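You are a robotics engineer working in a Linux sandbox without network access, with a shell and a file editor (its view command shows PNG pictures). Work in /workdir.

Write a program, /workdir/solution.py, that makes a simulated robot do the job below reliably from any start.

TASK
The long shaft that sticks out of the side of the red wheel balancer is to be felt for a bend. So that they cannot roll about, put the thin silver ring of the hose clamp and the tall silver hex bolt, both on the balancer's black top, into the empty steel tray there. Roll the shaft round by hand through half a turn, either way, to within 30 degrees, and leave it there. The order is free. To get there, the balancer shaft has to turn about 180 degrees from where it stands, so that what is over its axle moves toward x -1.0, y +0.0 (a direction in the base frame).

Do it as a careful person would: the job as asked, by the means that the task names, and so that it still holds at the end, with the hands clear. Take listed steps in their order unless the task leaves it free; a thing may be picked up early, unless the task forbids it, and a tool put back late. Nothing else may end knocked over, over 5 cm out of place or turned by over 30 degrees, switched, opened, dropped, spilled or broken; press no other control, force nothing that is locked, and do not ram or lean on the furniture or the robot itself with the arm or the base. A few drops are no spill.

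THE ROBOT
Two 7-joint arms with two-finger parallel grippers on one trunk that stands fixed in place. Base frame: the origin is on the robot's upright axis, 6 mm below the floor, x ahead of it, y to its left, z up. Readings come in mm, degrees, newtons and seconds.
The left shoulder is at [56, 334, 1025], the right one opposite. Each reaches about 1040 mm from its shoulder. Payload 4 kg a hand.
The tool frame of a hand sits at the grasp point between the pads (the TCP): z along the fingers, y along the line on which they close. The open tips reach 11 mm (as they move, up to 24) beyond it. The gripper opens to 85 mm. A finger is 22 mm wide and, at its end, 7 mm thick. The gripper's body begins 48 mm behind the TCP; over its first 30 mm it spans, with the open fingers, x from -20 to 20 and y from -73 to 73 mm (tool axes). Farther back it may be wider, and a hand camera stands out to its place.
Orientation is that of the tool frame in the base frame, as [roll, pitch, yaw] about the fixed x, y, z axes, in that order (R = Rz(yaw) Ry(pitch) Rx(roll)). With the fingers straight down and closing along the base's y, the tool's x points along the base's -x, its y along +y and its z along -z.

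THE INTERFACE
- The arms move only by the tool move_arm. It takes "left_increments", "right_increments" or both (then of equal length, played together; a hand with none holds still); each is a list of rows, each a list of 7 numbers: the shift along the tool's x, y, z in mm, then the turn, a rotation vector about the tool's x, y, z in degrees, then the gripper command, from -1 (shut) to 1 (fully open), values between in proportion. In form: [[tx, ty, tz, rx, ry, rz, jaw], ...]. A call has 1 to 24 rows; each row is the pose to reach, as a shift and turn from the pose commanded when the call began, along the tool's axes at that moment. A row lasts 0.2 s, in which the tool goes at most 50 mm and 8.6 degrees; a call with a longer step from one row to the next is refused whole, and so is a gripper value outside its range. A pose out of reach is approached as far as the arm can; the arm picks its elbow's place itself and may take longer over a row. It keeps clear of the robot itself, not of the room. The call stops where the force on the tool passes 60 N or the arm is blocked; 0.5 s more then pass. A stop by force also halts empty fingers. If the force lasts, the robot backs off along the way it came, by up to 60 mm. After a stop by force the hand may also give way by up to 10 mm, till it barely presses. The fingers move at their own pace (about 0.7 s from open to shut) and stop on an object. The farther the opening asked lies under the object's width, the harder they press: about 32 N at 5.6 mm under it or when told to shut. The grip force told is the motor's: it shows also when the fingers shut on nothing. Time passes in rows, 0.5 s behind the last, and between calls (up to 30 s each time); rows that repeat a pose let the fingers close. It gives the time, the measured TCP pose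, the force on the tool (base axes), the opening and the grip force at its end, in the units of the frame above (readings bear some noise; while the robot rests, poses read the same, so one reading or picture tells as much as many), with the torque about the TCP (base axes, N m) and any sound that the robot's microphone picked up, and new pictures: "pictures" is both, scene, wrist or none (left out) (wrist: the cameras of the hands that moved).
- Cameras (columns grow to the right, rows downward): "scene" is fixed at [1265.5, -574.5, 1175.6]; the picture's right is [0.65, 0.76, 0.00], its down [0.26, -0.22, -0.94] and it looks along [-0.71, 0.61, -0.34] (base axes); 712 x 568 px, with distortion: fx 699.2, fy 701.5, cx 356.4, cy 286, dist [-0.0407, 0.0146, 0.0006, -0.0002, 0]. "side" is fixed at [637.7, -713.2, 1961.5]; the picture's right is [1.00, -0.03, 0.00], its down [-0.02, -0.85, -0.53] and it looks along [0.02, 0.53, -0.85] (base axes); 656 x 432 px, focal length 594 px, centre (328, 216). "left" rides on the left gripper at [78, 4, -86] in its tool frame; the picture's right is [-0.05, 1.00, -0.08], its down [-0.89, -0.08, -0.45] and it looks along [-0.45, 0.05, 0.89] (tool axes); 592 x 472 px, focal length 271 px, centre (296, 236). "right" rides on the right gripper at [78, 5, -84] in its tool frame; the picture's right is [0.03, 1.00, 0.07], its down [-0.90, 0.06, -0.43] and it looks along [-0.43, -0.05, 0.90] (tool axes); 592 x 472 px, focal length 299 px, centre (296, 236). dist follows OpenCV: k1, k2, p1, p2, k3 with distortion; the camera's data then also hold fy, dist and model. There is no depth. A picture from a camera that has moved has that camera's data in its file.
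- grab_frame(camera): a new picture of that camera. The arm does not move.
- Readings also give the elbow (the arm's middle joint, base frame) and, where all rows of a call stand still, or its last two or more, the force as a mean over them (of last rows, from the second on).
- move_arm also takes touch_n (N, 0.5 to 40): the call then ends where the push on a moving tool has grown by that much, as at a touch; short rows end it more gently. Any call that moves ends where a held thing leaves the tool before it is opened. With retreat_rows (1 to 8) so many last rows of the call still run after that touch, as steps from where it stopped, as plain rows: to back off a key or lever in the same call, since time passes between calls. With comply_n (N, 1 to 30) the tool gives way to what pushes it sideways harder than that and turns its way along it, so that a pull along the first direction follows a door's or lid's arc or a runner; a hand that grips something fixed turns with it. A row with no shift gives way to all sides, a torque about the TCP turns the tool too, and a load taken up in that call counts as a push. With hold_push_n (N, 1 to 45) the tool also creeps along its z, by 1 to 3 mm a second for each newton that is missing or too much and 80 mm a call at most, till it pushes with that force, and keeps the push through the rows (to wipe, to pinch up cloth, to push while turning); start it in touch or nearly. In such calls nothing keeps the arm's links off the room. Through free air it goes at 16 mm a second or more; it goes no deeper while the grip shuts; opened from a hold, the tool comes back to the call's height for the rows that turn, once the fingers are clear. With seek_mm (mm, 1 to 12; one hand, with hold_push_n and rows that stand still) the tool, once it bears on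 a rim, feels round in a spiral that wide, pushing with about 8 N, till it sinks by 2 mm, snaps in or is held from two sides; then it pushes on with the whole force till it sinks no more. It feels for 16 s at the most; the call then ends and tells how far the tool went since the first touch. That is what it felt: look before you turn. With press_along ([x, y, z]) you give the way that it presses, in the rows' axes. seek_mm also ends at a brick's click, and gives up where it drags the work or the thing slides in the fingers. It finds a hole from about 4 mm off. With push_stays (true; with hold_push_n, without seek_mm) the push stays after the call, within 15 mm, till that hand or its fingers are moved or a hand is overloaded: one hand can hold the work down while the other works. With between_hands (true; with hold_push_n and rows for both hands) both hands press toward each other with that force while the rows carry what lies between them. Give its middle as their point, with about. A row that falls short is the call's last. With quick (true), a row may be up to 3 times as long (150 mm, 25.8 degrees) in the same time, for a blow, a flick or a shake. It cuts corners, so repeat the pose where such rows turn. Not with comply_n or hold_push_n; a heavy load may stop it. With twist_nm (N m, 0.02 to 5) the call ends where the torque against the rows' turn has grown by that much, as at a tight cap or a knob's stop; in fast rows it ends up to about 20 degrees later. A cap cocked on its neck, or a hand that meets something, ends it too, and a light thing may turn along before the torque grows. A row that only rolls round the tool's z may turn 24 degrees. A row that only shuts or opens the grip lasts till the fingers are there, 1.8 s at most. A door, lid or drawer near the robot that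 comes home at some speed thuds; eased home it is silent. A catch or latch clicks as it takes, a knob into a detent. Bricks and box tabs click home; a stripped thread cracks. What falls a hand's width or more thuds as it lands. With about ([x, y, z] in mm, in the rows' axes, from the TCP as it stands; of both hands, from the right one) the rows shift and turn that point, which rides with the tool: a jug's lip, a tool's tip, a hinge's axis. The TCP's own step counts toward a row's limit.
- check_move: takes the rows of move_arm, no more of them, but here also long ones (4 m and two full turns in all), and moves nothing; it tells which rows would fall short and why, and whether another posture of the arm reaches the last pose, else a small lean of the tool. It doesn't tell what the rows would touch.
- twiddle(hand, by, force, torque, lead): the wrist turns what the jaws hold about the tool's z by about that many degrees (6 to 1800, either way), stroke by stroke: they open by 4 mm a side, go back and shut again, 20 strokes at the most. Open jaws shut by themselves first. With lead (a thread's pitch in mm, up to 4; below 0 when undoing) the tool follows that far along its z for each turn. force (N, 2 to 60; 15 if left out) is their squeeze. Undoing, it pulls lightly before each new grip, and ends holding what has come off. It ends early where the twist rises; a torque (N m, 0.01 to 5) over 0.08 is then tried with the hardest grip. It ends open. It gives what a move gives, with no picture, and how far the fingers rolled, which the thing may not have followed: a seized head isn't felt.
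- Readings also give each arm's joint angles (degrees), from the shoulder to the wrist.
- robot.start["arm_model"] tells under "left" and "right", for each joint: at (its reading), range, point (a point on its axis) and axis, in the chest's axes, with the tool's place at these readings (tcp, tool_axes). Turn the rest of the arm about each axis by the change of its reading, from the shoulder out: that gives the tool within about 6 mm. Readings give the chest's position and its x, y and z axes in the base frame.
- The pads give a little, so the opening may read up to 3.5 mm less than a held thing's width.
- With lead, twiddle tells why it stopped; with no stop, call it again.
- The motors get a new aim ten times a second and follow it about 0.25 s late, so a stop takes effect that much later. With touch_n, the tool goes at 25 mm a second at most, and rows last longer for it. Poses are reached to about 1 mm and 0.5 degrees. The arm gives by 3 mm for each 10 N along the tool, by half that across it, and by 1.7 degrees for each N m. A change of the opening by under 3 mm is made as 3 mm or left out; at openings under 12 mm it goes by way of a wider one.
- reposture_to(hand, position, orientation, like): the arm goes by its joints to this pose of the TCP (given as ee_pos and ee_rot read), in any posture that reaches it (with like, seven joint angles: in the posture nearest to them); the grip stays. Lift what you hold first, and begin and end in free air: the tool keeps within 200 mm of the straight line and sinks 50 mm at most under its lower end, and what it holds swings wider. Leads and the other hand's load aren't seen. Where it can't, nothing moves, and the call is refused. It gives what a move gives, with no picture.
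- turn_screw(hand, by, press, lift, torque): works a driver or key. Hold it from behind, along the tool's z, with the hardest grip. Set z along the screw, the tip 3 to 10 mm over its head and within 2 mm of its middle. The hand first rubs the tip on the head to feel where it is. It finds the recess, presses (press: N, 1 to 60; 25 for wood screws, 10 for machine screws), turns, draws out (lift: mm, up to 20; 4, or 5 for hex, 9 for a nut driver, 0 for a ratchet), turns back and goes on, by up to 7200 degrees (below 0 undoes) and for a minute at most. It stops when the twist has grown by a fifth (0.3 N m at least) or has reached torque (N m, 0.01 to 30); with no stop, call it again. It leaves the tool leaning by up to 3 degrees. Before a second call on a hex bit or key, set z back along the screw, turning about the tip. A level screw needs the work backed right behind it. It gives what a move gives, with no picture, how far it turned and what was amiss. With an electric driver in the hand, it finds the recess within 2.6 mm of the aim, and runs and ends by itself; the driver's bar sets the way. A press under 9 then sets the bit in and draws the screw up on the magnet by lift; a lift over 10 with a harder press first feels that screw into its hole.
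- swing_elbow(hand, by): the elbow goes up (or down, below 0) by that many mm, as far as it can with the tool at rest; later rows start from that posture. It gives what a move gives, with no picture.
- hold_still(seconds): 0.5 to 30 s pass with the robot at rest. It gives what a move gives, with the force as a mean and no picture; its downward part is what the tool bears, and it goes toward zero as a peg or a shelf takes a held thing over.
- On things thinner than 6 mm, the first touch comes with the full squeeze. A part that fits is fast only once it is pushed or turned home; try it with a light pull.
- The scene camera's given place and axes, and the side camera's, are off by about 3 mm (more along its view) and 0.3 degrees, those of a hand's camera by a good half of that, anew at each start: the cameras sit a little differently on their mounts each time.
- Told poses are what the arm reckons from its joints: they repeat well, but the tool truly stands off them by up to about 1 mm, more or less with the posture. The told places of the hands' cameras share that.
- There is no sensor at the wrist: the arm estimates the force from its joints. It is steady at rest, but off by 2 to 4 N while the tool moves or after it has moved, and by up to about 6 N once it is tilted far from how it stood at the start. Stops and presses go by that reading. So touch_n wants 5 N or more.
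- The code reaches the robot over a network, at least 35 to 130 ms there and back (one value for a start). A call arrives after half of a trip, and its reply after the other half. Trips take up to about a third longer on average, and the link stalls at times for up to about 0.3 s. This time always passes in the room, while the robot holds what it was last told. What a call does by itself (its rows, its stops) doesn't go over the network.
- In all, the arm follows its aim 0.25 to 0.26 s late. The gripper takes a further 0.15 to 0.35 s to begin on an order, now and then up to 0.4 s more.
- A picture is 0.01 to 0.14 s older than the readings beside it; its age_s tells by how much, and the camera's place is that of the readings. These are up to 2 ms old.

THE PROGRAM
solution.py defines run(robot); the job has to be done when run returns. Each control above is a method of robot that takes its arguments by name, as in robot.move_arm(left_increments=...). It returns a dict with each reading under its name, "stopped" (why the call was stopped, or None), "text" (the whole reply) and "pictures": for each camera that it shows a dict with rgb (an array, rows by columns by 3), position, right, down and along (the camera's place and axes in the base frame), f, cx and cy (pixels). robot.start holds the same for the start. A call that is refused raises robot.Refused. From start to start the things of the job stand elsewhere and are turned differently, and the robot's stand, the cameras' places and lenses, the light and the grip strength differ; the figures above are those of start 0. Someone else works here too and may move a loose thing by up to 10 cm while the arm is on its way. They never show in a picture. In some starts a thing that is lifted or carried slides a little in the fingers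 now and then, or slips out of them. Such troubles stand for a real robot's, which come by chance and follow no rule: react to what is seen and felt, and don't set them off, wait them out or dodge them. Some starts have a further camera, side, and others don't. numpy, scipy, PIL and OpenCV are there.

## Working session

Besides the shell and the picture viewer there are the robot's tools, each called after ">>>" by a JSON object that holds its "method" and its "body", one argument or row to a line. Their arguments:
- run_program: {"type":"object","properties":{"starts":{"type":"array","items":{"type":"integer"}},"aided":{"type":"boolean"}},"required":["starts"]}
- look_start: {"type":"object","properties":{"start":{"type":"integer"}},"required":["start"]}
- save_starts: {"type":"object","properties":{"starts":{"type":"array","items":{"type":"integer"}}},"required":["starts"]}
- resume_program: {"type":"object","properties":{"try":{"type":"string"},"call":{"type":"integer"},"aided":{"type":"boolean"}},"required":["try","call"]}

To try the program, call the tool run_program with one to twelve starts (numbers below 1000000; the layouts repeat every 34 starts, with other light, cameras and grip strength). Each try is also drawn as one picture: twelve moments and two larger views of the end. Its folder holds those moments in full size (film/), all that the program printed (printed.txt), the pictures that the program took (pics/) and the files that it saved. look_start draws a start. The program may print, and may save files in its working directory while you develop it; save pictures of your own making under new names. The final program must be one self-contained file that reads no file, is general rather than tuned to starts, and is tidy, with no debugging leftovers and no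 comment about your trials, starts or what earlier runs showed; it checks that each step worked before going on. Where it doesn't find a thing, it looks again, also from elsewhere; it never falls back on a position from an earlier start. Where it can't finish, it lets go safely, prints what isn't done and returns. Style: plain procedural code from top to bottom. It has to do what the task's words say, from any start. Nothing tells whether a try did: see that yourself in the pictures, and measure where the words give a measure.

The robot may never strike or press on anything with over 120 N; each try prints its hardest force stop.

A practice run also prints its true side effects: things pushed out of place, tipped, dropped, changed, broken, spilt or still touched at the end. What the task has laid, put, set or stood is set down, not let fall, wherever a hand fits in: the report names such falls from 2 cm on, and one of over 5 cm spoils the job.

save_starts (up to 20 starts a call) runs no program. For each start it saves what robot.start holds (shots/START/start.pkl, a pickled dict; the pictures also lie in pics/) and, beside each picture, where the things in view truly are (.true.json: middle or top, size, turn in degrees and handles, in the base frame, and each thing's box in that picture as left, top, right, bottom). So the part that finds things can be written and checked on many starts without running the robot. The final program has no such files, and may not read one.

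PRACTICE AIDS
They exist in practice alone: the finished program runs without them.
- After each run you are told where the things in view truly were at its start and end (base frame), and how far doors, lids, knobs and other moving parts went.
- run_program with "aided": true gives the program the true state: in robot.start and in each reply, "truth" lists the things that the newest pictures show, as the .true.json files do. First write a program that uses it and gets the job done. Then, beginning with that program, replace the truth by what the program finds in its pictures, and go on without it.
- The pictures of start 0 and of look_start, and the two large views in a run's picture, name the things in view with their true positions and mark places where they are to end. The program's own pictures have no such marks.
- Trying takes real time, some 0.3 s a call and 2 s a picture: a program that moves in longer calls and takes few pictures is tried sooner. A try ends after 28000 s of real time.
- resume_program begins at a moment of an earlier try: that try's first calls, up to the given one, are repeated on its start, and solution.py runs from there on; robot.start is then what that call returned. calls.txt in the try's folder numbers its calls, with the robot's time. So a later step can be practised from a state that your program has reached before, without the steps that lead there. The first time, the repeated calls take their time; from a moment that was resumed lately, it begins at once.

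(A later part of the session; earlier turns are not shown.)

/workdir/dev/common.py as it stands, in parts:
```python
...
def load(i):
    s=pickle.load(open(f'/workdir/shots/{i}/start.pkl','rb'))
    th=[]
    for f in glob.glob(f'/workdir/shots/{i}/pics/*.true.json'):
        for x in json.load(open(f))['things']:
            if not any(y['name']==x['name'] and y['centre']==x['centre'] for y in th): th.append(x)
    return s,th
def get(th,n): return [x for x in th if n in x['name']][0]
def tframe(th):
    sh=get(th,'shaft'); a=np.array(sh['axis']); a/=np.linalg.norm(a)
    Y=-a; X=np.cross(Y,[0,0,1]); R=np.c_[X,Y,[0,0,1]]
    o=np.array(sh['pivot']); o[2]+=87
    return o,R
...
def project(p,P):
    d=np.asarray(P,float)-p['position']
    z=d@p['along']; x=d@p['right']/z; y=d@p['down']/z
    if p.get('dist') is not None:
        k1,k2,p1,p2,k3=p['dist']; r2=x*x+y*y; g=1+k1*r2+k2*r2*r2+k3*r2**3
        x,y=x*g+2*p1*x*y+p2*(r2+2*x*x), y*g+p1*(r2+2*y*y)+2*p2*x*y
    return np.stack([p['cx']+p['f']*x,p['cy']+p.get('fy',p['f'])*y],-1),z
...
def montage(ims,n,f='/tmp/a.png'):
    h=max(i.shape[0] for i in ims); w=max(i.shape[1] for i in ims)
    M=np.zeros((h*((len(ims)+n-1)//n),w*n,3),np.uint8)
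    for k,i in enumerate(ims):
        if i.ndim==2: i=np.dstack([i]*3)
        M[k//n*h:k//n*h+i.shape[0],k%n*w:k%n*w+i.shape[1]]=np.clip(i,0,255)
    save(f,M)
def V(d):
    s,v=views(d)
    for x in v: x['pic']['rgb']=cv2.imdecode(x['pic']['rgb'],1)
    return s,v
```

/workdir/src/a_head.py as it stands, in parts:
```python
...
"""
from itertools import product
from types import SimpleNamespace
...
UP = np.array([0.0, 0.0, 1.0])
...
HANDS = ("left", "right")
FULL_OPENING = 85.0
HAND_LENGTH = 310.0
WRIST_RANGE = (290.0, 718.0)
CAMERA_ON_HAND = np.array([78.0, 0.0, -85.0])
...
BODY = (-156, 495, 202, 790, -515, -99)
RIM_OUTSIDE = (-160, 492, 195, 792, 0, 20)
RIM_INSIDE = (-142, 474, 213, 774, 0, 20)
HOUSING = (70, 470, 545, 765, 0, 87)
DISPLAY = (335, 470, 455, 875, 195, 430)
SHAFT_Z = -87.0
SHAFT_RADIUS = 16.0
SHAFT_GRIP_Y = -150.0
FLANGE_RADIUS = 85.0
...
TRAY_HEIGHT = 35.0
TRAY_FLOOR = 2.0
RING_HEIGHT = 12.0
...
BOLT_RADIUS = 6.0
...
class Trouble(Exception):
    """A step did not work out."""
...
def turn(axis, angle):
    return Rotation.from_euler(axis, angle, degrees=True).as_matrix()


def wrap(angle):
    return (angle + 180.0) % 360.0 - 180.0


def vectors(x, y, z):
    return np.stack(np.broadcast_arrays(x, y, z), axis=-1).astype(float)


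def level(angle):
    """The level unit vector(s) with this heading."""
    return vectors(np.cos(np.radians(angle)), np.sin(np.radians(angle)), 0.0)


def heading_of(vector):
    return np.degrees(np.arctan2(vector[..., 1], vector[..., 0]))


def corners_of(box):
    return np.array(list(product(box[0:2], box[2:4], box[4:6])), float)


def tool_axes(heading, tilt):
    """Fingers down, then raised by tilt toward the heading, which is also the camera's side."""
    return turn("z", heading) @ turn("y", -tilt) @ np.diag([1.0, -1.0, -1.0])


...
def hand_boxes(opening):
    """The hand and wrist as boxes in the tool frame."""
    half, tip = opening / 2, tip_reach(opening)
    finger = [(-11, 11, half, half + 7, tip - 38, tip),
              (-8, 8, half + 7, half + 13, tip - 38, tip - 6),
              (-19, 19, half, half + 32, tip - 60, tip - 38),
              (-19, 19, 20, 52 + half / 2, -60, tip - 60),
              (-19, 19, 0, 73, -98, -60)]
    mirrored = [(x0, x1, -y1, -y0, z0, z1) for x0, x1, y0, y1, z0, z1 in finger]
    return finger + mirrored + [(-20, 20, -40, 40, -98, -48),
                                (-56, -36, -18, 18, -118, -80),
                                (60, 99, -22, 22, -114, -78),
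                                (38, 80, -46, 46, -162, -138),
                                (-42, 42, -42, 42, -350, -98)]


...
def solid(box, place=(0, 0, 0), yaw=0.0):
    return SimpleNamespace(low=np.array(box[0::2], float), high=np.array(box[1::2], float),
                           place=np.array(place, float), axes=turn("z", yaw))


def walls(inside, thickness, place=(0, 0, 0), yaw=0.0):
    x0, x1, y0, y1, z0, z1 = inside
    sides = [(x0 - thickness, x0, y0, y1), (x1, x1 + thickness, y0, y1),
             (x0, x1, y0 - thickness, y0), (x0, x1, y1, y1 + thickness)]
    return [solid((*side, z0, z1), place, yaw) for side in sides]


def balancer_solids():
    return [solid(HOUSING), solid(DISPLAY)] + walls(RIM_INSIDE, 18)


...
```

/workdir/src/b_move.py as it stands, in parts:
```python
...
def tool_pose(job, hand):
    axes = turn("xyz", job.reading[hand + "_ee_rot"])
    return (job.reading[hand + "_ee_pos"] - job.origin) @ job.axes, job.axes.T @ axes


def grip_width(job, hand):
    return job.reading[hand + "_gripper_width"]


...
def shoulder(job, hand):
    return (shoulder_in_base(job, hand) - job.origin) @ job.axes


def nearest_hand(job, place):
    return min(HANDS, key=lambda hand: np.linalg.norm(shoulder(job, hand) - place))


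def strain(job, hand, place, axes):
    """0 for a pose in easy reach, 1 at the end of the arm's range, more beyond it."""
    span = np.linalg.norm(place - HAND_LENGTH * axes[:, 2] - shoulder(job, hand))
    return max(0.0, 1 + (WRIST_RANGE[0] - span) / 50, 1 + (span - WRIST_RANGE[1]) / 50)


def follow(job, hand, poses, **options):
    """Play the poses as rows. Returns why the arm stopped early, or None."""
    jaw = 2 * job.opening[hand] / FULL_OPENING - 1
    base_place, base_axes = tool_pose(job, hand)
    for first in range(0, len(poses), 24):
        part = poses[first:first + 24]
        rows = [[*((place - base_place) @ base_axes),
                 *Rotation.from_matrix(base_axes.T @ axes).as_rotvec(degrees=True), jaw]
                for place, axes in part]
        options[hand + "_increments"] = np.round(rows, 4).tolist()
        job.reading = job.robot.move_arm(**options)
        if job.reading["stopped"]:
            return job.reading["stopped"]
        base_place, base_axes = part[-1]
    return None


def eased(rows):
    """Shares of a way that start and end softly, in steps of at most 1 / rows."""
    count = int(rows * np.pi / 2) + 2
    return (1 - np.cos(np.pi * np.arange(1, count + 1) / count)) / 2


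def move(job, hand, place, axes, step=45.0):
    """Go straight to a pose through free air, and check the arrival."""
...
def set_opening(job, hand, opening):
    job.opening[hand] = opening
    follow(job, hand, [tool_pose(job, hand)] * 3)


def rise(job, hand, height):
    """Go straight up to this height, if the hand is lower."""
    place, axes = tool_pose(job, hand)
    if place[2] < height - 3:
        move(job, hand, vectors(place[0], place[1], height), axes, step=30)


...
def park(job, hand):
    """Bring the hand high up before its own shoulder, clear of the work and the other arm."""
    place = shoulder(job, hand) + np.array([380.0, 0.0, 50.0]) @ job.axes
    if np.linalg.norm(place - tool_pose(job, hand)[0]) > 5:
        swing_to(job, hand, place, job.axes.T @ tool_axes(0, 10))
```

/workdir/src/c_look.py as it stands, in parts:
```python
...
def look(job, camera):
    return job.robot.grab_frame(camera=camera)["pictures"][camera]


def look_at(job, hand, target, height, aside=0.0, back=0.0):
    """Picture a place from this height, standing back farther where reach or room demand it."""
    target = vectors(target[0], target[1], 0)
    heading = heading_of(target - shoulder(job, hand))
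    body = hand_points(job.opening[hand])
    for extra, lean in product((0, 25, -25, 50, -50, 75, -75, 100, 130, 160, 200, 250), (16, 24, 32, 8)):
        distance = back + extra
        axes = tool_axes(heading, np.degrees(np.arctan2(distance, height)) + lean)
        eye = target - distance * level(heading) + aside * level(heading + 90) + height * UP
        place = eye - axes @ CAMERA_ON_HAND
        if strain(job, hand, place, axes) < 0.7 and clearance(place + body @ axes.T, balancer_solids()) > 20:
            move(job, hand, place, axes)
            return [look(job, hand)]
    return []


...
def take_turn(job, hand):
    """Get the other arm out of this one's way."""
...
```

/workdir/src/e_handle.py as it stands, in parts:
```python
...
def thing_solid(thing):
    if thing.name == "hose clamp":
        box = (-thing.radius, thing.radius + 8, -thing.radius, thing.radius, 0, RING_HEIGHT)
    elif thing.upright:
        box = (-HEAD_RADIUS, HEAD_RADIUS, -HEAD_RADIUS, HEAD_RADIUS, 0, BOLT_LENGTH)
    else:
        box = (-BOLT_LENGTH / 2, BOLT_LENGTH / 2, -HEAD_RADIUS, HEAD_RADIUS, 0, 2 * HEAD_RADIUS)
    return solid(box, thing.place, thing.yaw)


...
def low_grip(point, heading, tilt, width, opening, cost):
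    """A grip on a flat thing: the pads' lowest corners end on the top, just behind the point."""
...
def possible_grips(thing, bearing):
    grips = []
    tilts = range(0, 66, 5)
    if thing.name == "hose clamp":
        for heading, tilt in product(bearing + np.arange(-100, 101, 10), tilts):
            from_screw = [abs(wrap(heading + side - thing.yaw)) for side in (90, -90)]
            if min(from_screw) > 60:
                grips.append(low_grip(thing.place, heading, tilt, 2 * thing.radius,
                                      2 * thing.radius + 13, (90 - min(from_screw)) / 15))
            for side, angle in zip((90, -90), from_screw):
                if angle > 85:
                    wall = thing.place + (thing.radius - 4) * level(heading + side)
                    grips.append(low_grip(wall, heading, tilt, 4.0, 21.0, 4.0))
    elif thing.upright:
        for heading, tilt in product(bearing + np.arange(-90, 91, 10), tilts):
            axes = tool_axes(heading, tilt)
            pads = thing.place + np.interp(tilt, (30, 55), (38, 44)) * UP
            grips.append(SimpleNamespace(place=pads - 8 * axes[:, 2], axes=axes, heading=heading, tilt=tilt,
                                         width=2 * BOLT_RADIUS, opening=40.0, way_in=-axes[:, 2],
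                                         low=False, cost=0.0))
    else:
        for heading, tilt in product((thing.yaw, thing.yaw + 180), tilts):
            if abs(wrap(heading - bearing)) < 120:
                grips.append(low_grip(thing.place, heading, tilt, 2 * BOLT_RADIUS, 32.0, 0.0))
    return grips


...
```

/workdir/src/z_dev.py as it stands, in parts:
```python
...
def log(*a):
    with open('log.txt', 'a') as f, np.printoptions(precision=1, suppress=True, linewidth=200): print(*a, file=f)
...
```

View /tmp/a.png

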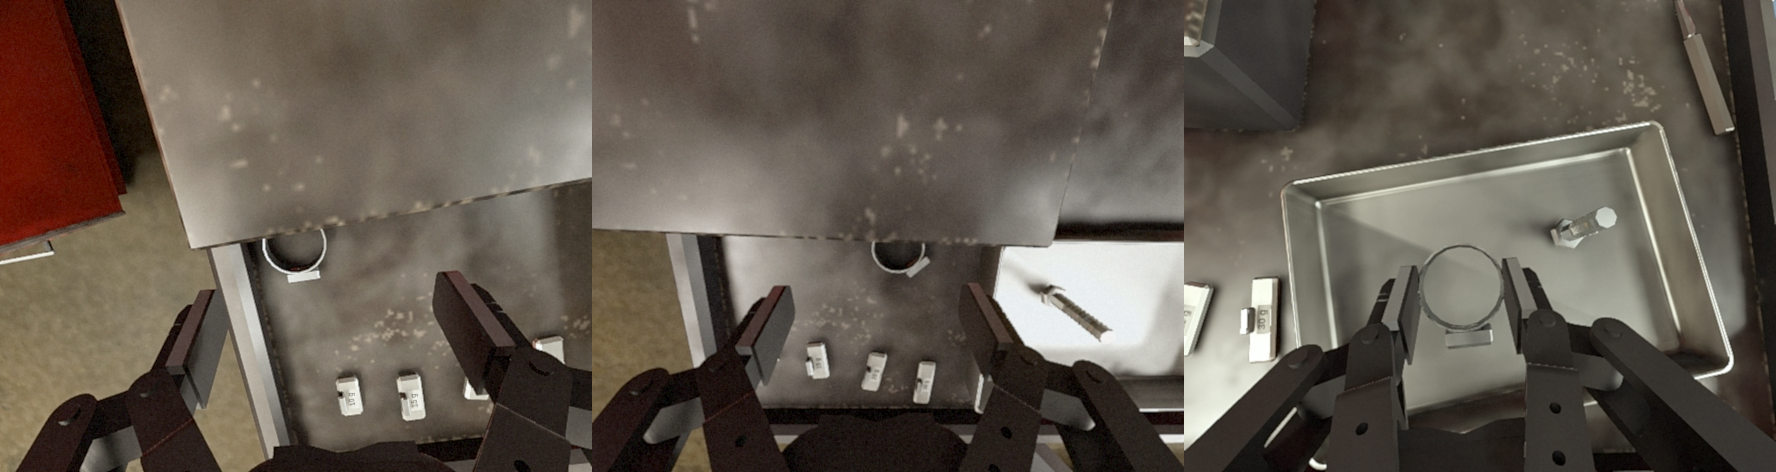

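```bash
cd /workdir; ls runs/005_start13/film; cd dev; python3 -c "
from common import *
a=[cv2.imread(f)[...,::-1] for f in sorted(glob.glob('../runs/005_start7/film/*'))[6:9]]
print(a[0].shape)
montage(a,3)"; grep -E "touch|opening<pick" ../runs/005_start0/log.txt | cut -c1-130;  grep -E "touch" ../runs/005_start13/log.txt | cut -c400-900
```

```text
00_0s.png
01_13s.png
02_27s.png
03_40s.png
04_50s.png
05_68s.png
06_81s.png
07_104s.png
08_121s.png
09_137s.png
10_163s.png
11_172s.png
(400, 640, 3)
29 44.0 l set_opening<pick_up<put_away [845.8, 25.7, 859.4] F [-2.6, -0.5, 2.4] w 40.0 0.0 q [20, 58, -2, 69, 27, 3, -26]  
31 48.2 l set_opening<pick_up<put_away [895.6, 6.5, 815.2] F [-3.6, 1.5, 1.2] w 11.6 25.1 q [18, 69, -8, 53, 28, 10, -21]  
37 60.7 l lower_to_touch<carry_to_tray<put_away [669.1, 88.7, 819.5] F [-3.2, 1.6, 2.0] w 11.6 25.2 q [33, 48, 18, 113, 17, -31, -
56 86.0 l set_opening<pick_up<put_away [865.3, 145.1, 860.5] F [-3.8, 0.1, 1.7] w 54.4 0.2 q [12, 60, -9, 53, 26, 34, -28]  
58 91.9 l lower_to_touch<pick_up<put_away [866.7, 145.2, 790.3] F [-3.7, -0.2, 3.3] w 54.4 0.1 q [13, 66, -6, 54, 26, 28, -31] sto
61 96.6 l set_opening<pick_up<put_away [866.2, 145.3, 794.1] F [-2.2, 1.3, 0.1] w 40.4 30.7 q [13, 65, -6, 55, 26, 27, -31]  
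67 108.8 l lower_to_touch<carry_to_tray<put_away [634.6, 158.6, 798.3] F [-2.4, -1.8, 1.5] w 40.4 30.8 q [43, 46, 27, 109, 23, -3,
se now lies on the row's line, as far along as the tool got"]
ies on the row's line, as far along as the tool got"]
```

View /tmp/a.png

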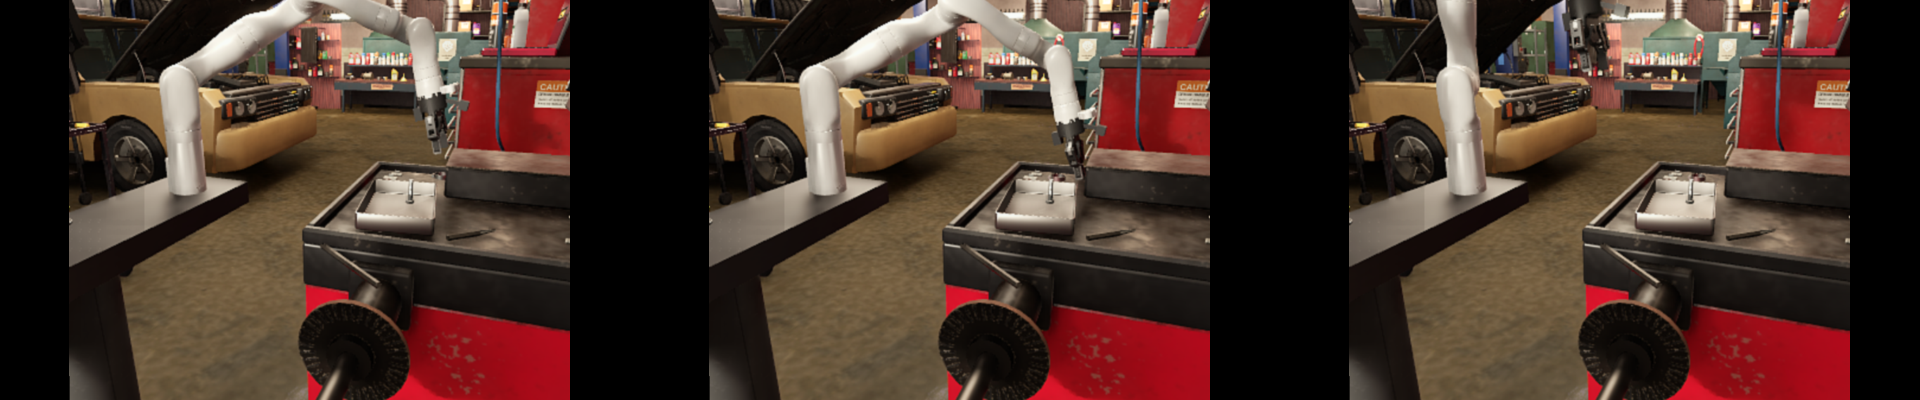

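```bash
cd /workdir
cat > src/d0_edges.py <<'E'
def project(view, points):
    """Pixels of the points; those behind the camera or far off its view come out as -1000."""
    local = (points - view.eye) @ view.axes
    x, y = np.moveaxis(local[..., :2] / np.maximum(local[..., 2:], 1e-3), -1, 0)
    k1, k2, p1, p2, k3 = view.distortion
    r2 = np.minimum(x * x + y * y, 9.0)
    gain = 1 + r2 * (k1 + r2 * (k2 + r2 * k3))
    bent = np.stack([x * gain + 2 * p1 * x * y + p2 * (r2 + 2 * x * x),
                     y * gain + 2 * p2 * x * y + p1 * (r2 + 2 * y * y)], axis=-1)
    return np.where((r2 < view.widest)[..., None], bent * view.focal + view.centre, -1000.0)


def sample(image, pixels):
    """The image's values at the pixels; 0 outside it."""
    flat = pixels.reshape(-1, 2).astype(np.float32)
    padded = np.pad(flat, ((0, -len(flat) % 512), (0, 0))).reshape(-1, 512, 2)
    values = cv2.remap(image, padded, None, cv2.INTER_LINEAR)
    return values.reshape(-1, *image.shape[2:])[:len(flat)].reshape(pixels.shape[:-1] + image.shape[2:])


def blur(image, sigma):
    return cv2.GaussianBlur(image, (0, 0), sigma)


def edge_field(rgb):
    """Each pixel's edge direction as a doubled angle; its length nears 1 for any clear edge."""
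    shade = np.log(blur(rgb.mean(axis=2).astype(np.float32), 0.7) + 25)
    gx, gy = (cv2.Scharr(shade, cv2.CV_32F, *order) / 32 for order in ((1, 0), (0, 1)))
    power = gx * gx + gy * gy
    grain = max(12 * np.median(power), 0.02 ** 2)
    return np.dstack([gy * gy - gx * gx, -2 * gx * gy]) / (power + grain)[..., None]


def make_view(job, camera, picture):
    rgb = np.asarray(picture["rgb"])
    axes = np.column_stack([picture["right"], picture["down"], picture["along"]])
    distortion = picture.get("dist")
    view = SimpleNamespace(
        rgb=rgb, eye=(picture["position"] - job.origin) @ job.axes, axes=job.axes.T @ axes,
        focal=np.array([picture["f"], picture.get("fy", picture["f"])]),
        centre=np.array([picture["cx"], picture["cy"]]) - 0.5,
        distortion=np.zeros(5) if distortion is None else distortion,
        widest=(0.6 * np.hypot(*rgb.shape[:2]) / picture["f"]) ** 2,
        clear=np.ones(rgb.shape[:2], np.float32), edges=edge_field(rgb), blurred={})
    for hand in HANDS:
        place, tool = tool_pose(job, hand)
        for box in hand_boxes(grip_width(job, hand))[:-4 if hand == camera else None]:
            local = (place + corners_of(box) @ tool.T - view.eye) @ view.axes
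            if local[:, 2].max() > 20:
                pixels = local[:, :2] / np.maximum(local[:, 2:], 5) * view.focal + view.centre
                cv2.fillConvexPoly(view.clear, cv2.convexHull(pixels.astype(np.int32)), 0)
    view.clear = cv2.erode(view.clear, np.ones((13, 13), np.uint8))
    return view


def hidden(eye, points, box):
    """Which points lie behind the box as seen from the eye."""
    way = points - eye + 1e-9
    first, second = (np.add(box[0::2], 4) - eye) / way, (np.add(box[1::2], -4) - eye) / way
    enter, leave = np.minimum(first, second).max(axis=-1), np.maximum(first, second).min(axis=-1)
    return (enter < leave) & (enter < 1) & (leave > 0)


def edge_match(view, points, tangents, sigma):
    """How well the picture's edges run along the tangents at the points, and how visible those are."""
    if sigma not in view.blurred:
        view.blurred[sigma] = np.dstack([blur(view.edges, sigma) * view.clear[..., None], view.clear])
    pixels = project(view, points)
    dx, dy = np.moveaxis(project(view, points + tangents) - pixels, -1, 0)
    a, b, seen = np.moveaxis(sample(view.blurred[sigma], pixels), -1, 0) * ~hidden(view.eye, points, HOUSING)
    return (a * (dx * dx - dy * dy) + b * 2 * dx * dy) / (dx * dx + dy * dy + 1e-9), seen


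E
cat > dev/lib.py <<'E'
from common import *
import types,sys
def build(parts):
    g=types.ModuleType('sol')
    for p in parts: exec(compile(open(f'/workdir/src/{p}.py').read(),p,'exec'),g.__dict__)
    return g
def things(t): return t['things'] if isinstance(t,dict) else t
def mkjob(S,s,o,R,reading=None):
    return S.SimpleNamespace(robot=S.SimpleNamespace(start=s),reading=reading or s,origin=o,axes=R,opening={'left':85.,'right':85.},things={},tray=None)
def mkview(S,s,x,o,R): return S.make_view(mkjob(S,s,o,R,x['reading']),x['cam'],x['pic'])
def goodframe(i,v):
    o,R=tframe(load(i%34)[1])
    for x in v:
        for t in things(x['truth'] or []):
            if 'spin' in t['name']:
                d=np.array(t['centre'])-o; a=np.arctan2(d[1],d[0])-np.arctan2(539.5,365)
                return o,np.array([[np.cos(a),-np.sin(a),0],[np.sin(a),np.cos(a),0],[0,0,1]])
    return o,R
E
cd dev; cat > xsec.py <<'E'
from lib import *
S=build(['a_head','b_move','d0_edges'])
W=[]
for i in (0,2,7,13):
    s,v=V(f'005_start{i}'); o,R=goodframe(i,v); print(np.degrees(np.arctan2(R[1,0],R[0,0]))-S.heading_of(tframe(load(i)[1])[1][:,0]))
    W+=[mkview(S,s,x,o,R) for x in v if x['cam']!='scene']
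S.HOUSING=(80,460,560,755,0,80)
def sec(ax,c0,z0,rng,name):
    c,z,t=np.meshgrid(np.arange(c0-30,c0+30,.5),np.arange(z0+35,z0-35,-.5),np.linspace(*rng,14))
    P=S.vectors(c,t,z) if ax==0 else S.vectors(t,c,z); T=np.eye(3)[1-ax]
    a=0;n=0
    for w in W:
        if S.edge_match(w,P[70,60],T,.7)[1].sum()<2: continue
        m,sn=S.edge_match(w,P,T,.7); a=a+m.sum(-1); n=n+sn.sum(-1)
    m=(a/(n+1)).astype(np.float32)
    pk=np.argwhere((m==cv2.dilate(m,np.ones((9,7))))&(m>.3)); pk=sorted(pk,key=lambda p:-m[tuple(p)])[:5]
    print(name,[(float(c[i,j,0]),float(z[i,j,0]),round(float(m[i,j]),2)) for i,j in pk])
    im=cv2.resize(m*300,None,fx=2.5,fy=2.5); cv2.putText(im,name,(5,15),0,.5,255); return im
montage([sec(0,-150,5,(230,760),'front'),sec(0,480,5,(230,520),'back'),sec(1,205,5,(-130,450),'near'),sec(1,785,5,(-130,50),'far'),
 sec(0,75,75,(560,750),'lidx'),sec(0,75,5,(560,750),'footx'),sec(1,550,75,(90,400),'lidy'),sec(1,550,5,(90,400),'footy'),sec(1,765,75,(90,300),'lidfar'),sec(0,-156,-99,(230,760),'redx'),sec(1,202,-99,(80,450),'redy')],6)
E
python3 xsec.py
```

```text
-0.13799921228393242
-0.03160306541511204
0.05529424939687155
0.05289781361276624
front [(-146.5, 24.0, 0.78), (-142.5, 0.0, 0.7), (-141.0, 17.5, 0.67), (-158.5, 22.0, 0.59), (-152.5, 0.5, 0.57)]
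back [(478.5, 27.0, 0.6), (485.0, 23.5, 0.59), (494.5, 18.5, 0.57), (493.0, 22.5, 0.56), (451.5, 38.5, 0.55)]
near [(217.5, 18.5, 0.68), (211.5, 25.0, 0.53), (216.5, 2.0, 0.49), (209.0, -17.5, 0.44), (201.0, 24.5, 0.43)]
far [(764.0, -8.0, 0.55), (767.5, 14.5, 0.55), (760.0, -2.0, 0.54), (784.0, 21.0, 0.48), (774.0, -18.0, 0.46)]
lidx [(68.0, 77.0, 0.46), (70.0, 84.0, 0.3)]
footx []
lidy [(545.0, 80.5, 0.34), (548.0, 78.0, 0.33), (546.0, 72.0, 0.33), (551.5, 74.0, 0.33)]
footy [(552.5, 4.0, 0.3)]
lidfar [(766.0, 88.5, 0.39), (774.0, 84.0, 0.36), (790.5, 75.5, 0.36), (782.0, 55.5, 0.35), (760.0, 92.0, 0.34)]
redx [(-160.5, -65.0, 0.45), (-172.5, -66.5, 0.39), (-173.5, -70.0, 0.39), (-186.0, -64.0, 0.38), (-181.5, -104.0, 0.33)]
redy []
```

View /tmp/a.png

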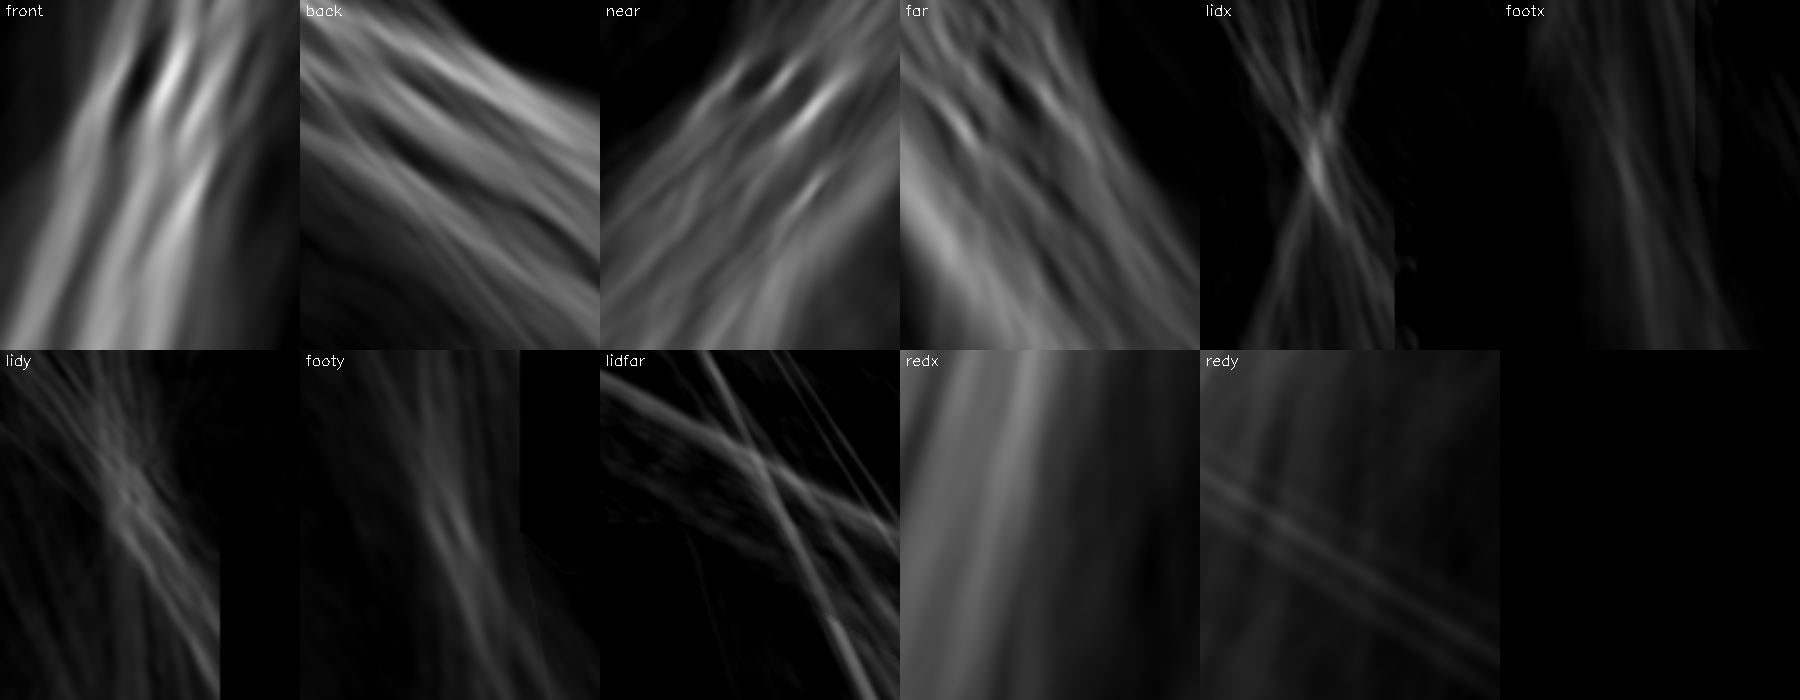

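```bash
cd /workdir/dev; cat > wr.py <<'E'
from lib import *
from scipy.spatial.transform import Rotation as Rot
S=build(['a_head','b_move'])
def wrist(sh,p,R):
    w=p-310*R[:,2]-sh; d=np.linalg.norm(w); u=w/d; a=(421**2-314**2+d*d)/2/d; n=S.UP-u[2]*u; n/=np.linalg.norm(n)
    e=a*u+np.sqrt(max(421**2-a*a,0))*n; z=(w-e)/np.linalg.norm(w-e); y=np.cross(u,S.UP); y/=np.linalg.norm(y); F=np.c_[np.cross(y,z),y,z]
    a,b,c=Rot.from_matrix(F.T@R).as_euler('ZYZ',degrees=True)
    return d,S.wrap(a+180),b,S.wrap(c+180),(e+sh)[1]
for i in (0,2,3,7,9,10,13,16,24):
    s,th=load(i); job=mkjob(S,s,*tframe(th)); p=np.array([0,-170,-87.]); h=S.nearest_hand(job,p); sh=S.shoulder(job,h)
    print(i,h,sh.round())
    for tilt in (-20,0,30):
        A=np.array([wrist(sh,p,S.turn('y',-l)@S.tool_axes(-90,tilt)) for l in np.linspace(0,45,10)])
        print('   ',tilt,'span',A[[0,-1],0].round(),'j5',A[[0,-1],1].round(),'minbend',A[:,2].min().round(),'j7',A[[0,-1],3].round(),'elbY',A[:,4].min().round())
E
python3 wr.py
```

```text
0 right [-603.  -80.  258.]
    -20 span [636. 464.] j5 [ 22. 118.] minbend 30.0 j7 [ 59. -59.] elbY -251.0
    0 span [611. 414.] j5 [  0. 166.] minbend 5.0 j7 [ 81. -89.] elbY -166.0
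    30 span [611. 446.] j5 [ -38. -129.] minbend 33.0 j7 [ 122. -122.] elbY -38.0
2 right [-429.  284.  261.]
    -20 span [708. 619.] j5 [12. 58.] minbend 60.0 j7 [ 34. -26.] elbY -95.0
    0 span [626. 517.] j5 [ 0. 92.] minbend 28.0 j7 [ 43. -60.] elbY -68.0
    30 span [529. 414.] j5 [-68. 168.] minbend 18.0 j7 [ 117. -117.] elbY -21.0
3 right [-634.  115.  260.]
    -20 span [747. 597.] j5 [17. 77.] minbend 45.0 j7 [ 59. -24.] elbY -157.0
    0 span [696. 519.] j5 [  0. 125.] minbend 17.0 j7 [ 66. -65.] elbY -104.0
    30 span [652. 489.] j5 [ -39. -152.] minbend 23.0 j7 [ 103. -124.] elbY 4.0
7 right [-624. -226.  268.]
    -20 span [629. 447.] j5 [ 26. 143.] minbend 22.0 j7 [ 69. -66.] elbY -272.0
    0 span [628. 431.] j5 [   0. -171.] minbend 3.0 j7 [ 95. -91.] elbY -191.0
    30 span [665. 510.] j5 [ -31. -102.] minbend 41.0 j7 [ 125. -136.] elbY -95.0
9 right [-607.  -26.  262.]
    -20 span [659. 493.] j5 [ 21. 107.] minbend 33.0 j7 [ 57. -51.] elbY -232.0
    0 span [625. 433.] j5 [  0. 157.] minbend 7.0 j7 [ 77. -87.] elbY -158.0
    30 span [612. 446.] j5 [ -40. -137.] minbend 31.0 j7 [ 119. -121.] elbY -19.0
10 right [-682.   73.  264.]
    -20 span [769. 608.] j5 [18. 80.] minbend 42.0 j7 [ 63. -21.] elbY -167.0
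    0 span [725. 539.] j5 [  0. 130.] minbend 14.0 j7 [ 70. -63.] elbY -109.0
    30 span [693. 526.] j5 [ -34. -140.] minbend 25.0 j7 [ 100. -132.] elbY 3.0
13 left [-376.  443.  258.]
    -20 span [813. 752.] j5 [ 9. 47.] minbend 93.0 j7 [28.  2.] elbY 34.0
    0 span [720. 645.] j5 [ 0. 61.] minbend 48.0 j7 [ 32. -28.] elbY 46.0
    30 span [598. 518.] j5 [-50. 141.] minbend 5.0 j7 [  82. -102.] elbY 76.0
16 right [-683.   45.  263.]
    -20 span [757. 592.] j5 [18. 85.] minbend 40.0 j7 [ 65. -25.] elbY -181.0
    0 span [717. 527.] j5 [  0. 137.] minbend 13.0 j7 [ 73. -68.] elbY -119.0
    30 span [690. 522.] j5 [ -34. -136.] minbend 27.0 j7 [ 102. -133.] elbY -3.0
24 right [-472. -244.  259.]
    -20 span [476. 302.] j5 [ 41. 153.] minbend 21.0 j7 [ 49. -85.] elbY -291.0
    0 span [479. 292.] j5 [   0. -168.] minbend 4.0 j7 [ 99. -83.] elbY -191.0
    30 span [531. 396.] j5 [ -36. -105.] minbend 38.0 j7 [ 145. -111.] elbY -82.0
```

```bash
cd /workdir/dev; cat > fl.py <<'E'
from lib import *
S=build(['a_head','b_move','d0_edges'])
ims=[]
def pat(w):
    r,a=np.meshgrid(np.arange(52,82,1.),np.radians(np.arange(0,360,.5)),indexing='ij')
    P=S.vectors(-r*np.sin(a),0,-87+r*np.cos(a)); uv=S.project(w,P)
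    g=S.sample(np.log(w.rgb.mean(2).astype(np.float32)+15),uv); m=S.sample(w.clear,uv)
    return (g-cv2.GaussianBlur(g,(0,0),5))*m
for i in (13,0):
    s,v=V(f'005_start{i}'); o,R=goodframe(i,v); v=[x for x in v if 'shaft' in x['who']]
    A=[pat(mkview(S,s,x,o,R)) for x in v]
    for k in range(len(A)):
        if i==13: ims.append(cv2.resize(128+200*A[k],None,fx=1.3,fy=2))
        if k<2: continue
        a,b=A[k%2],A[k]; c=np.fft.irfft((np.fft.rfft(b)*np.conj(np.fft.rfft(a))).sum(0))/np.sqrt((a*a).sum()*(b*b).sum())
        j=c.argmax(); c2=np.roll(c,-j)[10:-10]
        print(i,k,get(things(v[k]['truth']),'shaft')['now'],j/2,c[j].round(2),c2.max().round(2),(c[j]/c.std()).round(1))
montage(ims,2)
E
python3 fl.py
```

```text
13 2 58.5 9.0 0.31 0.29 6.3
13 3 58.5 358.5 0.51 0.35 6.7
13 4 115.8 6.0 0.28 0.25 6.0
13 5 115.8 6.0 0.41 0.41 5.6
13 6 175.0 5.0 0.27 0.24 5.7
13 7 175.0 5.0 0.37 0.35 6.3
0 2 57.4 57.5 0.61 0.27 8.5
0 3 57.4 357.5 0.47 0.43 5.5
0 4 115.9 116.0 0.32 0.21 5.6
0 5 115.9 4.0 0.38 0.37 4.5
```

View /tmp/a.png

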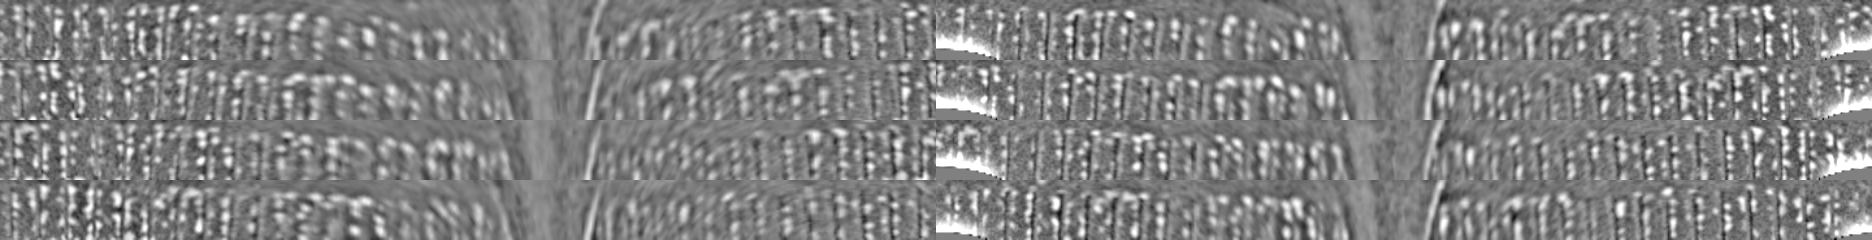

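```bash
cd /workdir/dev; cat > fl.py <<'E'
from lib import *
S=build(['a_head','b_move','d0_edges'])
def pat(w,y):
    r,a=np.meshgrid(np.arange(52,80,1.),np.radians(np.arange(0,360,.5)),indexing='ij')
    P=S.vectors(-r*np.sin(a),y,-87+r*np.cos(a)); uv=S.project(w,P)
    e=(w.eye-(0,0,-87))*(1,0,1); e/=np.linalg.norm(e)
    g=S.sample(np.log(w.rgb.mean(2).astype(np.float32)+15),uv); m=S.sample(w.clear,uv)*(((P-(0,0,-87))@e)/r>-.88)
    d=g-S.blur(g,4); d/=np.sqrt(S.blur(d*d,8)+1e-4)
    return d*m
for i in (13,0,7):
    s,v=V(f'005_start{i}'); o,R=goodframe(i,v); v=[x for x in v if 'shaft' in x['who']]
    W=[mkview(S,s,x,o,R) for x in v]
    for k in range(2,len(W)):
      out=[]
      for y in range(-8,9):
        a,b=pat(W[k%2],y),pat(W[k],y); c=np.fft.irfft((np.fft.rfft(b)*np.conj(np.fft.rfft(a))).sum(0))/np.sqrt((a*a).sum()*(b*b).sum())
        j=c.argmax(); c2=np.roll(c,-j)[10:-10]; out.append((c[j].round(2),y,j/2,c2.max().round(2)))
      print(i,k,get(things(v[k]['truth']),'shaft')['now'],*max(out))
E
python3 fl.py
cd ../src; python3 - <<'E'
import re
s=open('a_head.py').read()
s=s.replace("""RIM_OUTSIDE = (-160, 492, 195, 792, 0, 20)
RIM_INSIDE = (-142, 474, 213, 774, 0, 20)
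HOUSING = (70, 470, 545, 765, 0, 87)
""","""RIM_INSIDE = (-141.5, 477.5, 217.5, 767, 0, 24)
HOUSING = (75, 470, 553, 760, 0, 80)
LID = (68.5, 477, 546, 767, 74, 81)
""").replace("[solid(HOUSING), solid(DISPLAY)] + walls(RIM_INSIDE, 18)","[solid(HOUSING), solid(LID), solid(DISPLAY)] + walls(RIM_INSIDE, 22)")
s=s.replace("TRAY_FLOOR = 2.0","TRAY_FLOOR = 4.0").replace("HAND_LENGTH = 310.0","UPPER_ARM = 421.0\nFOREARM = 314.0\nHAND_LENGTH = 310.0").replace("SHAFT_GRIP_Y = -150.0","SHAFT_GRIP_Y = -160.0")
s=s.replace("""              (-19, 19, half, half + 32, tip - 60, tip - 38),
              (-19, 19, 20, 52 + half / 2, -60, tip - 60),
              (-19, 19, 0, 73, -98, -60)]""","""              (-20, 20, half / 2, half + 13, -60, tip - 38),
              (-14, 14, half, half + 32, tip - 62, tip - 42),
              (-14, 14, 20, 52 + half / 2, -60, tip - 62),
              (-14, 14, 0, 73, -98, -60)]""")
open('a_head.py','w').write(s)
s=open('b_move.py').read()
s=s.replace('''def follow(''','''def high_elbow(job, hand, place, axes):
    """Where the elbow stands for this pose when it is as high as it can be."""
    way = place - HAND_LENGTH * axes[:, 2] - shoulder(job, hand)
    span = np.linalg.norm(way)
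    along = min((UPPER_ARM ** 2 - FOREARM ** 2 + span ** 2) / (2 * span), UPPER_ARM)
    across = UP - way * way[2] / span ** 2
    return (shoulder(job, hand) + along * way / span
            + np.sqrt(UPPER_ARM ** 2 - along ** 2) * across / np.linalg.norm(across))


def wrist_bend(job, hand, place, axes):
    """The angle between forearm and hand. Near 0 the arm's joints swing widely."""
    forearm = place - HAND_LENGTH * axes[:, 2] - high_elbow(job, hand, place, axes)
    return np.degrees(np.arccos(np.clip(forearm @ axes[:, 2] / np.linalg.norm(forearm), -1, 1)))


def raise_elbow(job, hand):
    """The elbow drifts down in the course of straight moves; bring it back up."""
    sag = high_elbow(job, hand, *tool_pose(job, hand))[2] + job.origin[2] - job.reading[hand + "_elbow"][2]
    if sag > 25:
        with suppress(job.robot.Refused):
            job.reading = job.robot.swing_elbow(hand=hand, by=float(sag - 5))


def follow(''')
open('b_move.py','w').write(s)
s=open('a_head.py').read().replace("from itertools","from contextlib import suppress\nfrom itertools"); open('a_head.py','w').write(s)
s=open('c_look.py').read()
s=s.replace("            return [look(job, hand)]","            raise_elbow(job, hand)\n            return [look(job, hand)]")
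open('c_look.py','w').write(s)
s=open('e_handle.py').read()
a=s.index("        for heading, tilt in product(bearing + np.arange(-100"); b=s.index("    elif thing.upright:\n        for")
s=s[:a]+'''        screw = vectors(thing.radius + 8, np.linspace(-11, 11, 12), 0) @ turn("z", thing.yaw).T
        for heading in bearing + np.arange(-100, 101, 5):
            beside = screw[np.abs(screw @ level(heading)) < 17] @ level(heading + 90)
            near, far = beside.min(initial=-thing.radius), beside.max(initial=thing.radius)
            middle = thing.place + (near + far) / 2 * level(heading + 90)
            toward_screw = abs(level(thing.yaw) @ level(heading + 90))
            for tilt, (gap, cost) in product(tilts, ((8, 0), (5, 4))):
                grips.append(low_grip(middle, heading, tilt, 2 * thing.radius, round(far - near) + 2 * gap,
                                      cost + 2 * toward_screw + (far - near) / 2 - thing.radius))
'''+s[b:]
a=s.index("        for heading, tilt in product(bearing + np.arange(-90"); b=s.index("    else:\n        for heading, tilt in product((thing.yaw")
s=s[:a]+'''        for heading, tilt in product(bearing + np.arange(-90, 91, 5), tilts):
            axes = tool_axes(heading, tilt)
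            pads = thing.place + np.interp(tilt, (30, 55), (38, 44)) * UP
            for opening, cost in ((40, 0), (26, 6)):
                grips.append(SimpleNamespace(place=pads - 8 * axes[:, 2], axes=axes, heading=heading, tilt=tilt,
                                             width=2 * BOLT_RADIUS, opening=opening, way_in=-axes[:, 2],
                                             low=False, cost=cost))
'''+s[b:]
open('e_handle.py','w').write(s)
E
cat > f_shaft.py <<'E'
# ---------------------------------------------------------------- rolling the shaft

def look_at_shaft(job, hand, eye, tilt, lean):
    axes = turn("x", lean) @ tool_axes(-15, tilt)
    move(job, hand, eye - axes @ CAMERA_ON_HAND, axes)
    raise_elbow(job, hand)
    return look(job, hand)


def shaft_pose(grip, lean, back=-5.0):
    """The tool pose on the shaft, or this far back from it, with the wrist leaning to the front."""
    axes = turn("y", -lean) @ tool_axes(-90, grip.tilt)
    return grip.place - back * axes[:, 2], axes


def plan_shaft_grip(job, place):
    """Choose the hand and its tilt along the shaft so that the wrist stays bent all through a stroke."""
    options = []
    for hand, tilt, first in product(HANDS, range(-20, 36, 5), (0, 10, 20)):
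        grip = SimpleNamespace(hand=hand, place=place, tilt=tilt, first=first)
        poses = [shaft_pose(grip, lean, back)
                 for lean, back in product(np.linspace(first, first + STROKE, 9), (-5, 50))]
        effort = max(strain(job, hand, *pose) for pose in poses)
        if effort < 1:
            bend = min(wrist_bend(job, hand, *pose) for pose in poses)
            options.append((min(bend, 35) - 8 * effort - first / 2 + tilt / 10, grip))
    if not options:
        raise Trouble("the shaft is out of reach")
    return max(options, key=lambda option: option[0])[1]


def stroke(job, grip, angle):
    """Grip the shaft from above, roll its top toward the front by this angle, and let go."""
    hand = grip.hand
    begin = grip.first + max(-angle, 0)
    job.opening[hand] = 60
    move(job, hand, *shaft_pose(grip, begin, 60))
    raise_elbow(job, hand)
    move(job, hand, *shaft_pose(grip, begin), step=15)
    set_opening(job, hand, 0)
    stopped = follow(job, hand, [shaft_pose(grip, begin + share * angle) for share in eased(abs(angle) / 5)])
    set_opening(job, hand, 60)
    move(job, hand, *shaft_pose(grip, begin + angle, 60), step=15)


STROKE = 48
def roll_shaft(job):
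    grip = plan_shaft_grip(job, vectors(0, SHAFT_GRIP_Y, SHAFT_Z))
    log(vars(grip))
    hand = take_turn(job, grip.hand)
    rise(job, hand, 180)
    park(job, hand)
    look_at_shaft(job, hand, (20, -130, 140), 15, 5)
    look_at_shaft(job, hand, (-110, -160, 120), 28, 12)
    for k in range(4):
        stroke(job, grip, 46)
        if k % 2:
            job.opening[hand] = FULL_OPENING
            look_at_shaft(job, hand, (-110, -160, 120), 28, 12)
    park(job, hand)


E
cd ..; cat src/{a_head,b_move,c_look,d_stub,e_handle,f_shaft,g_run,z_dev}.py > solution.py; python3 -c "import solution"
```

```text
13 2 58.5 0.36 -8 358.5 0.31
13 3 58.5 0.42 -3 58.5 0.29
13 4 115.8 0.3 8 355.0 0.29
13 5 115.8 0.29 8 355.5 0.18
13 6 175.0 0.32 -8 355.0 0.3
13 7 175.0 0.36 -3 175.0 0.28
0 2 57.4 0.58 0 57.5 0.27
0 3 57.4 0.37 1 57.5 0.35
0 4 115.9 0.31 0 115.5 0.18
0 5 115.9 0.38 1 115.5 0.18
7 2 56.6 0.38 -3 6.5 0.32
7 3 56.6 0.51 2 57.0 0.25
```

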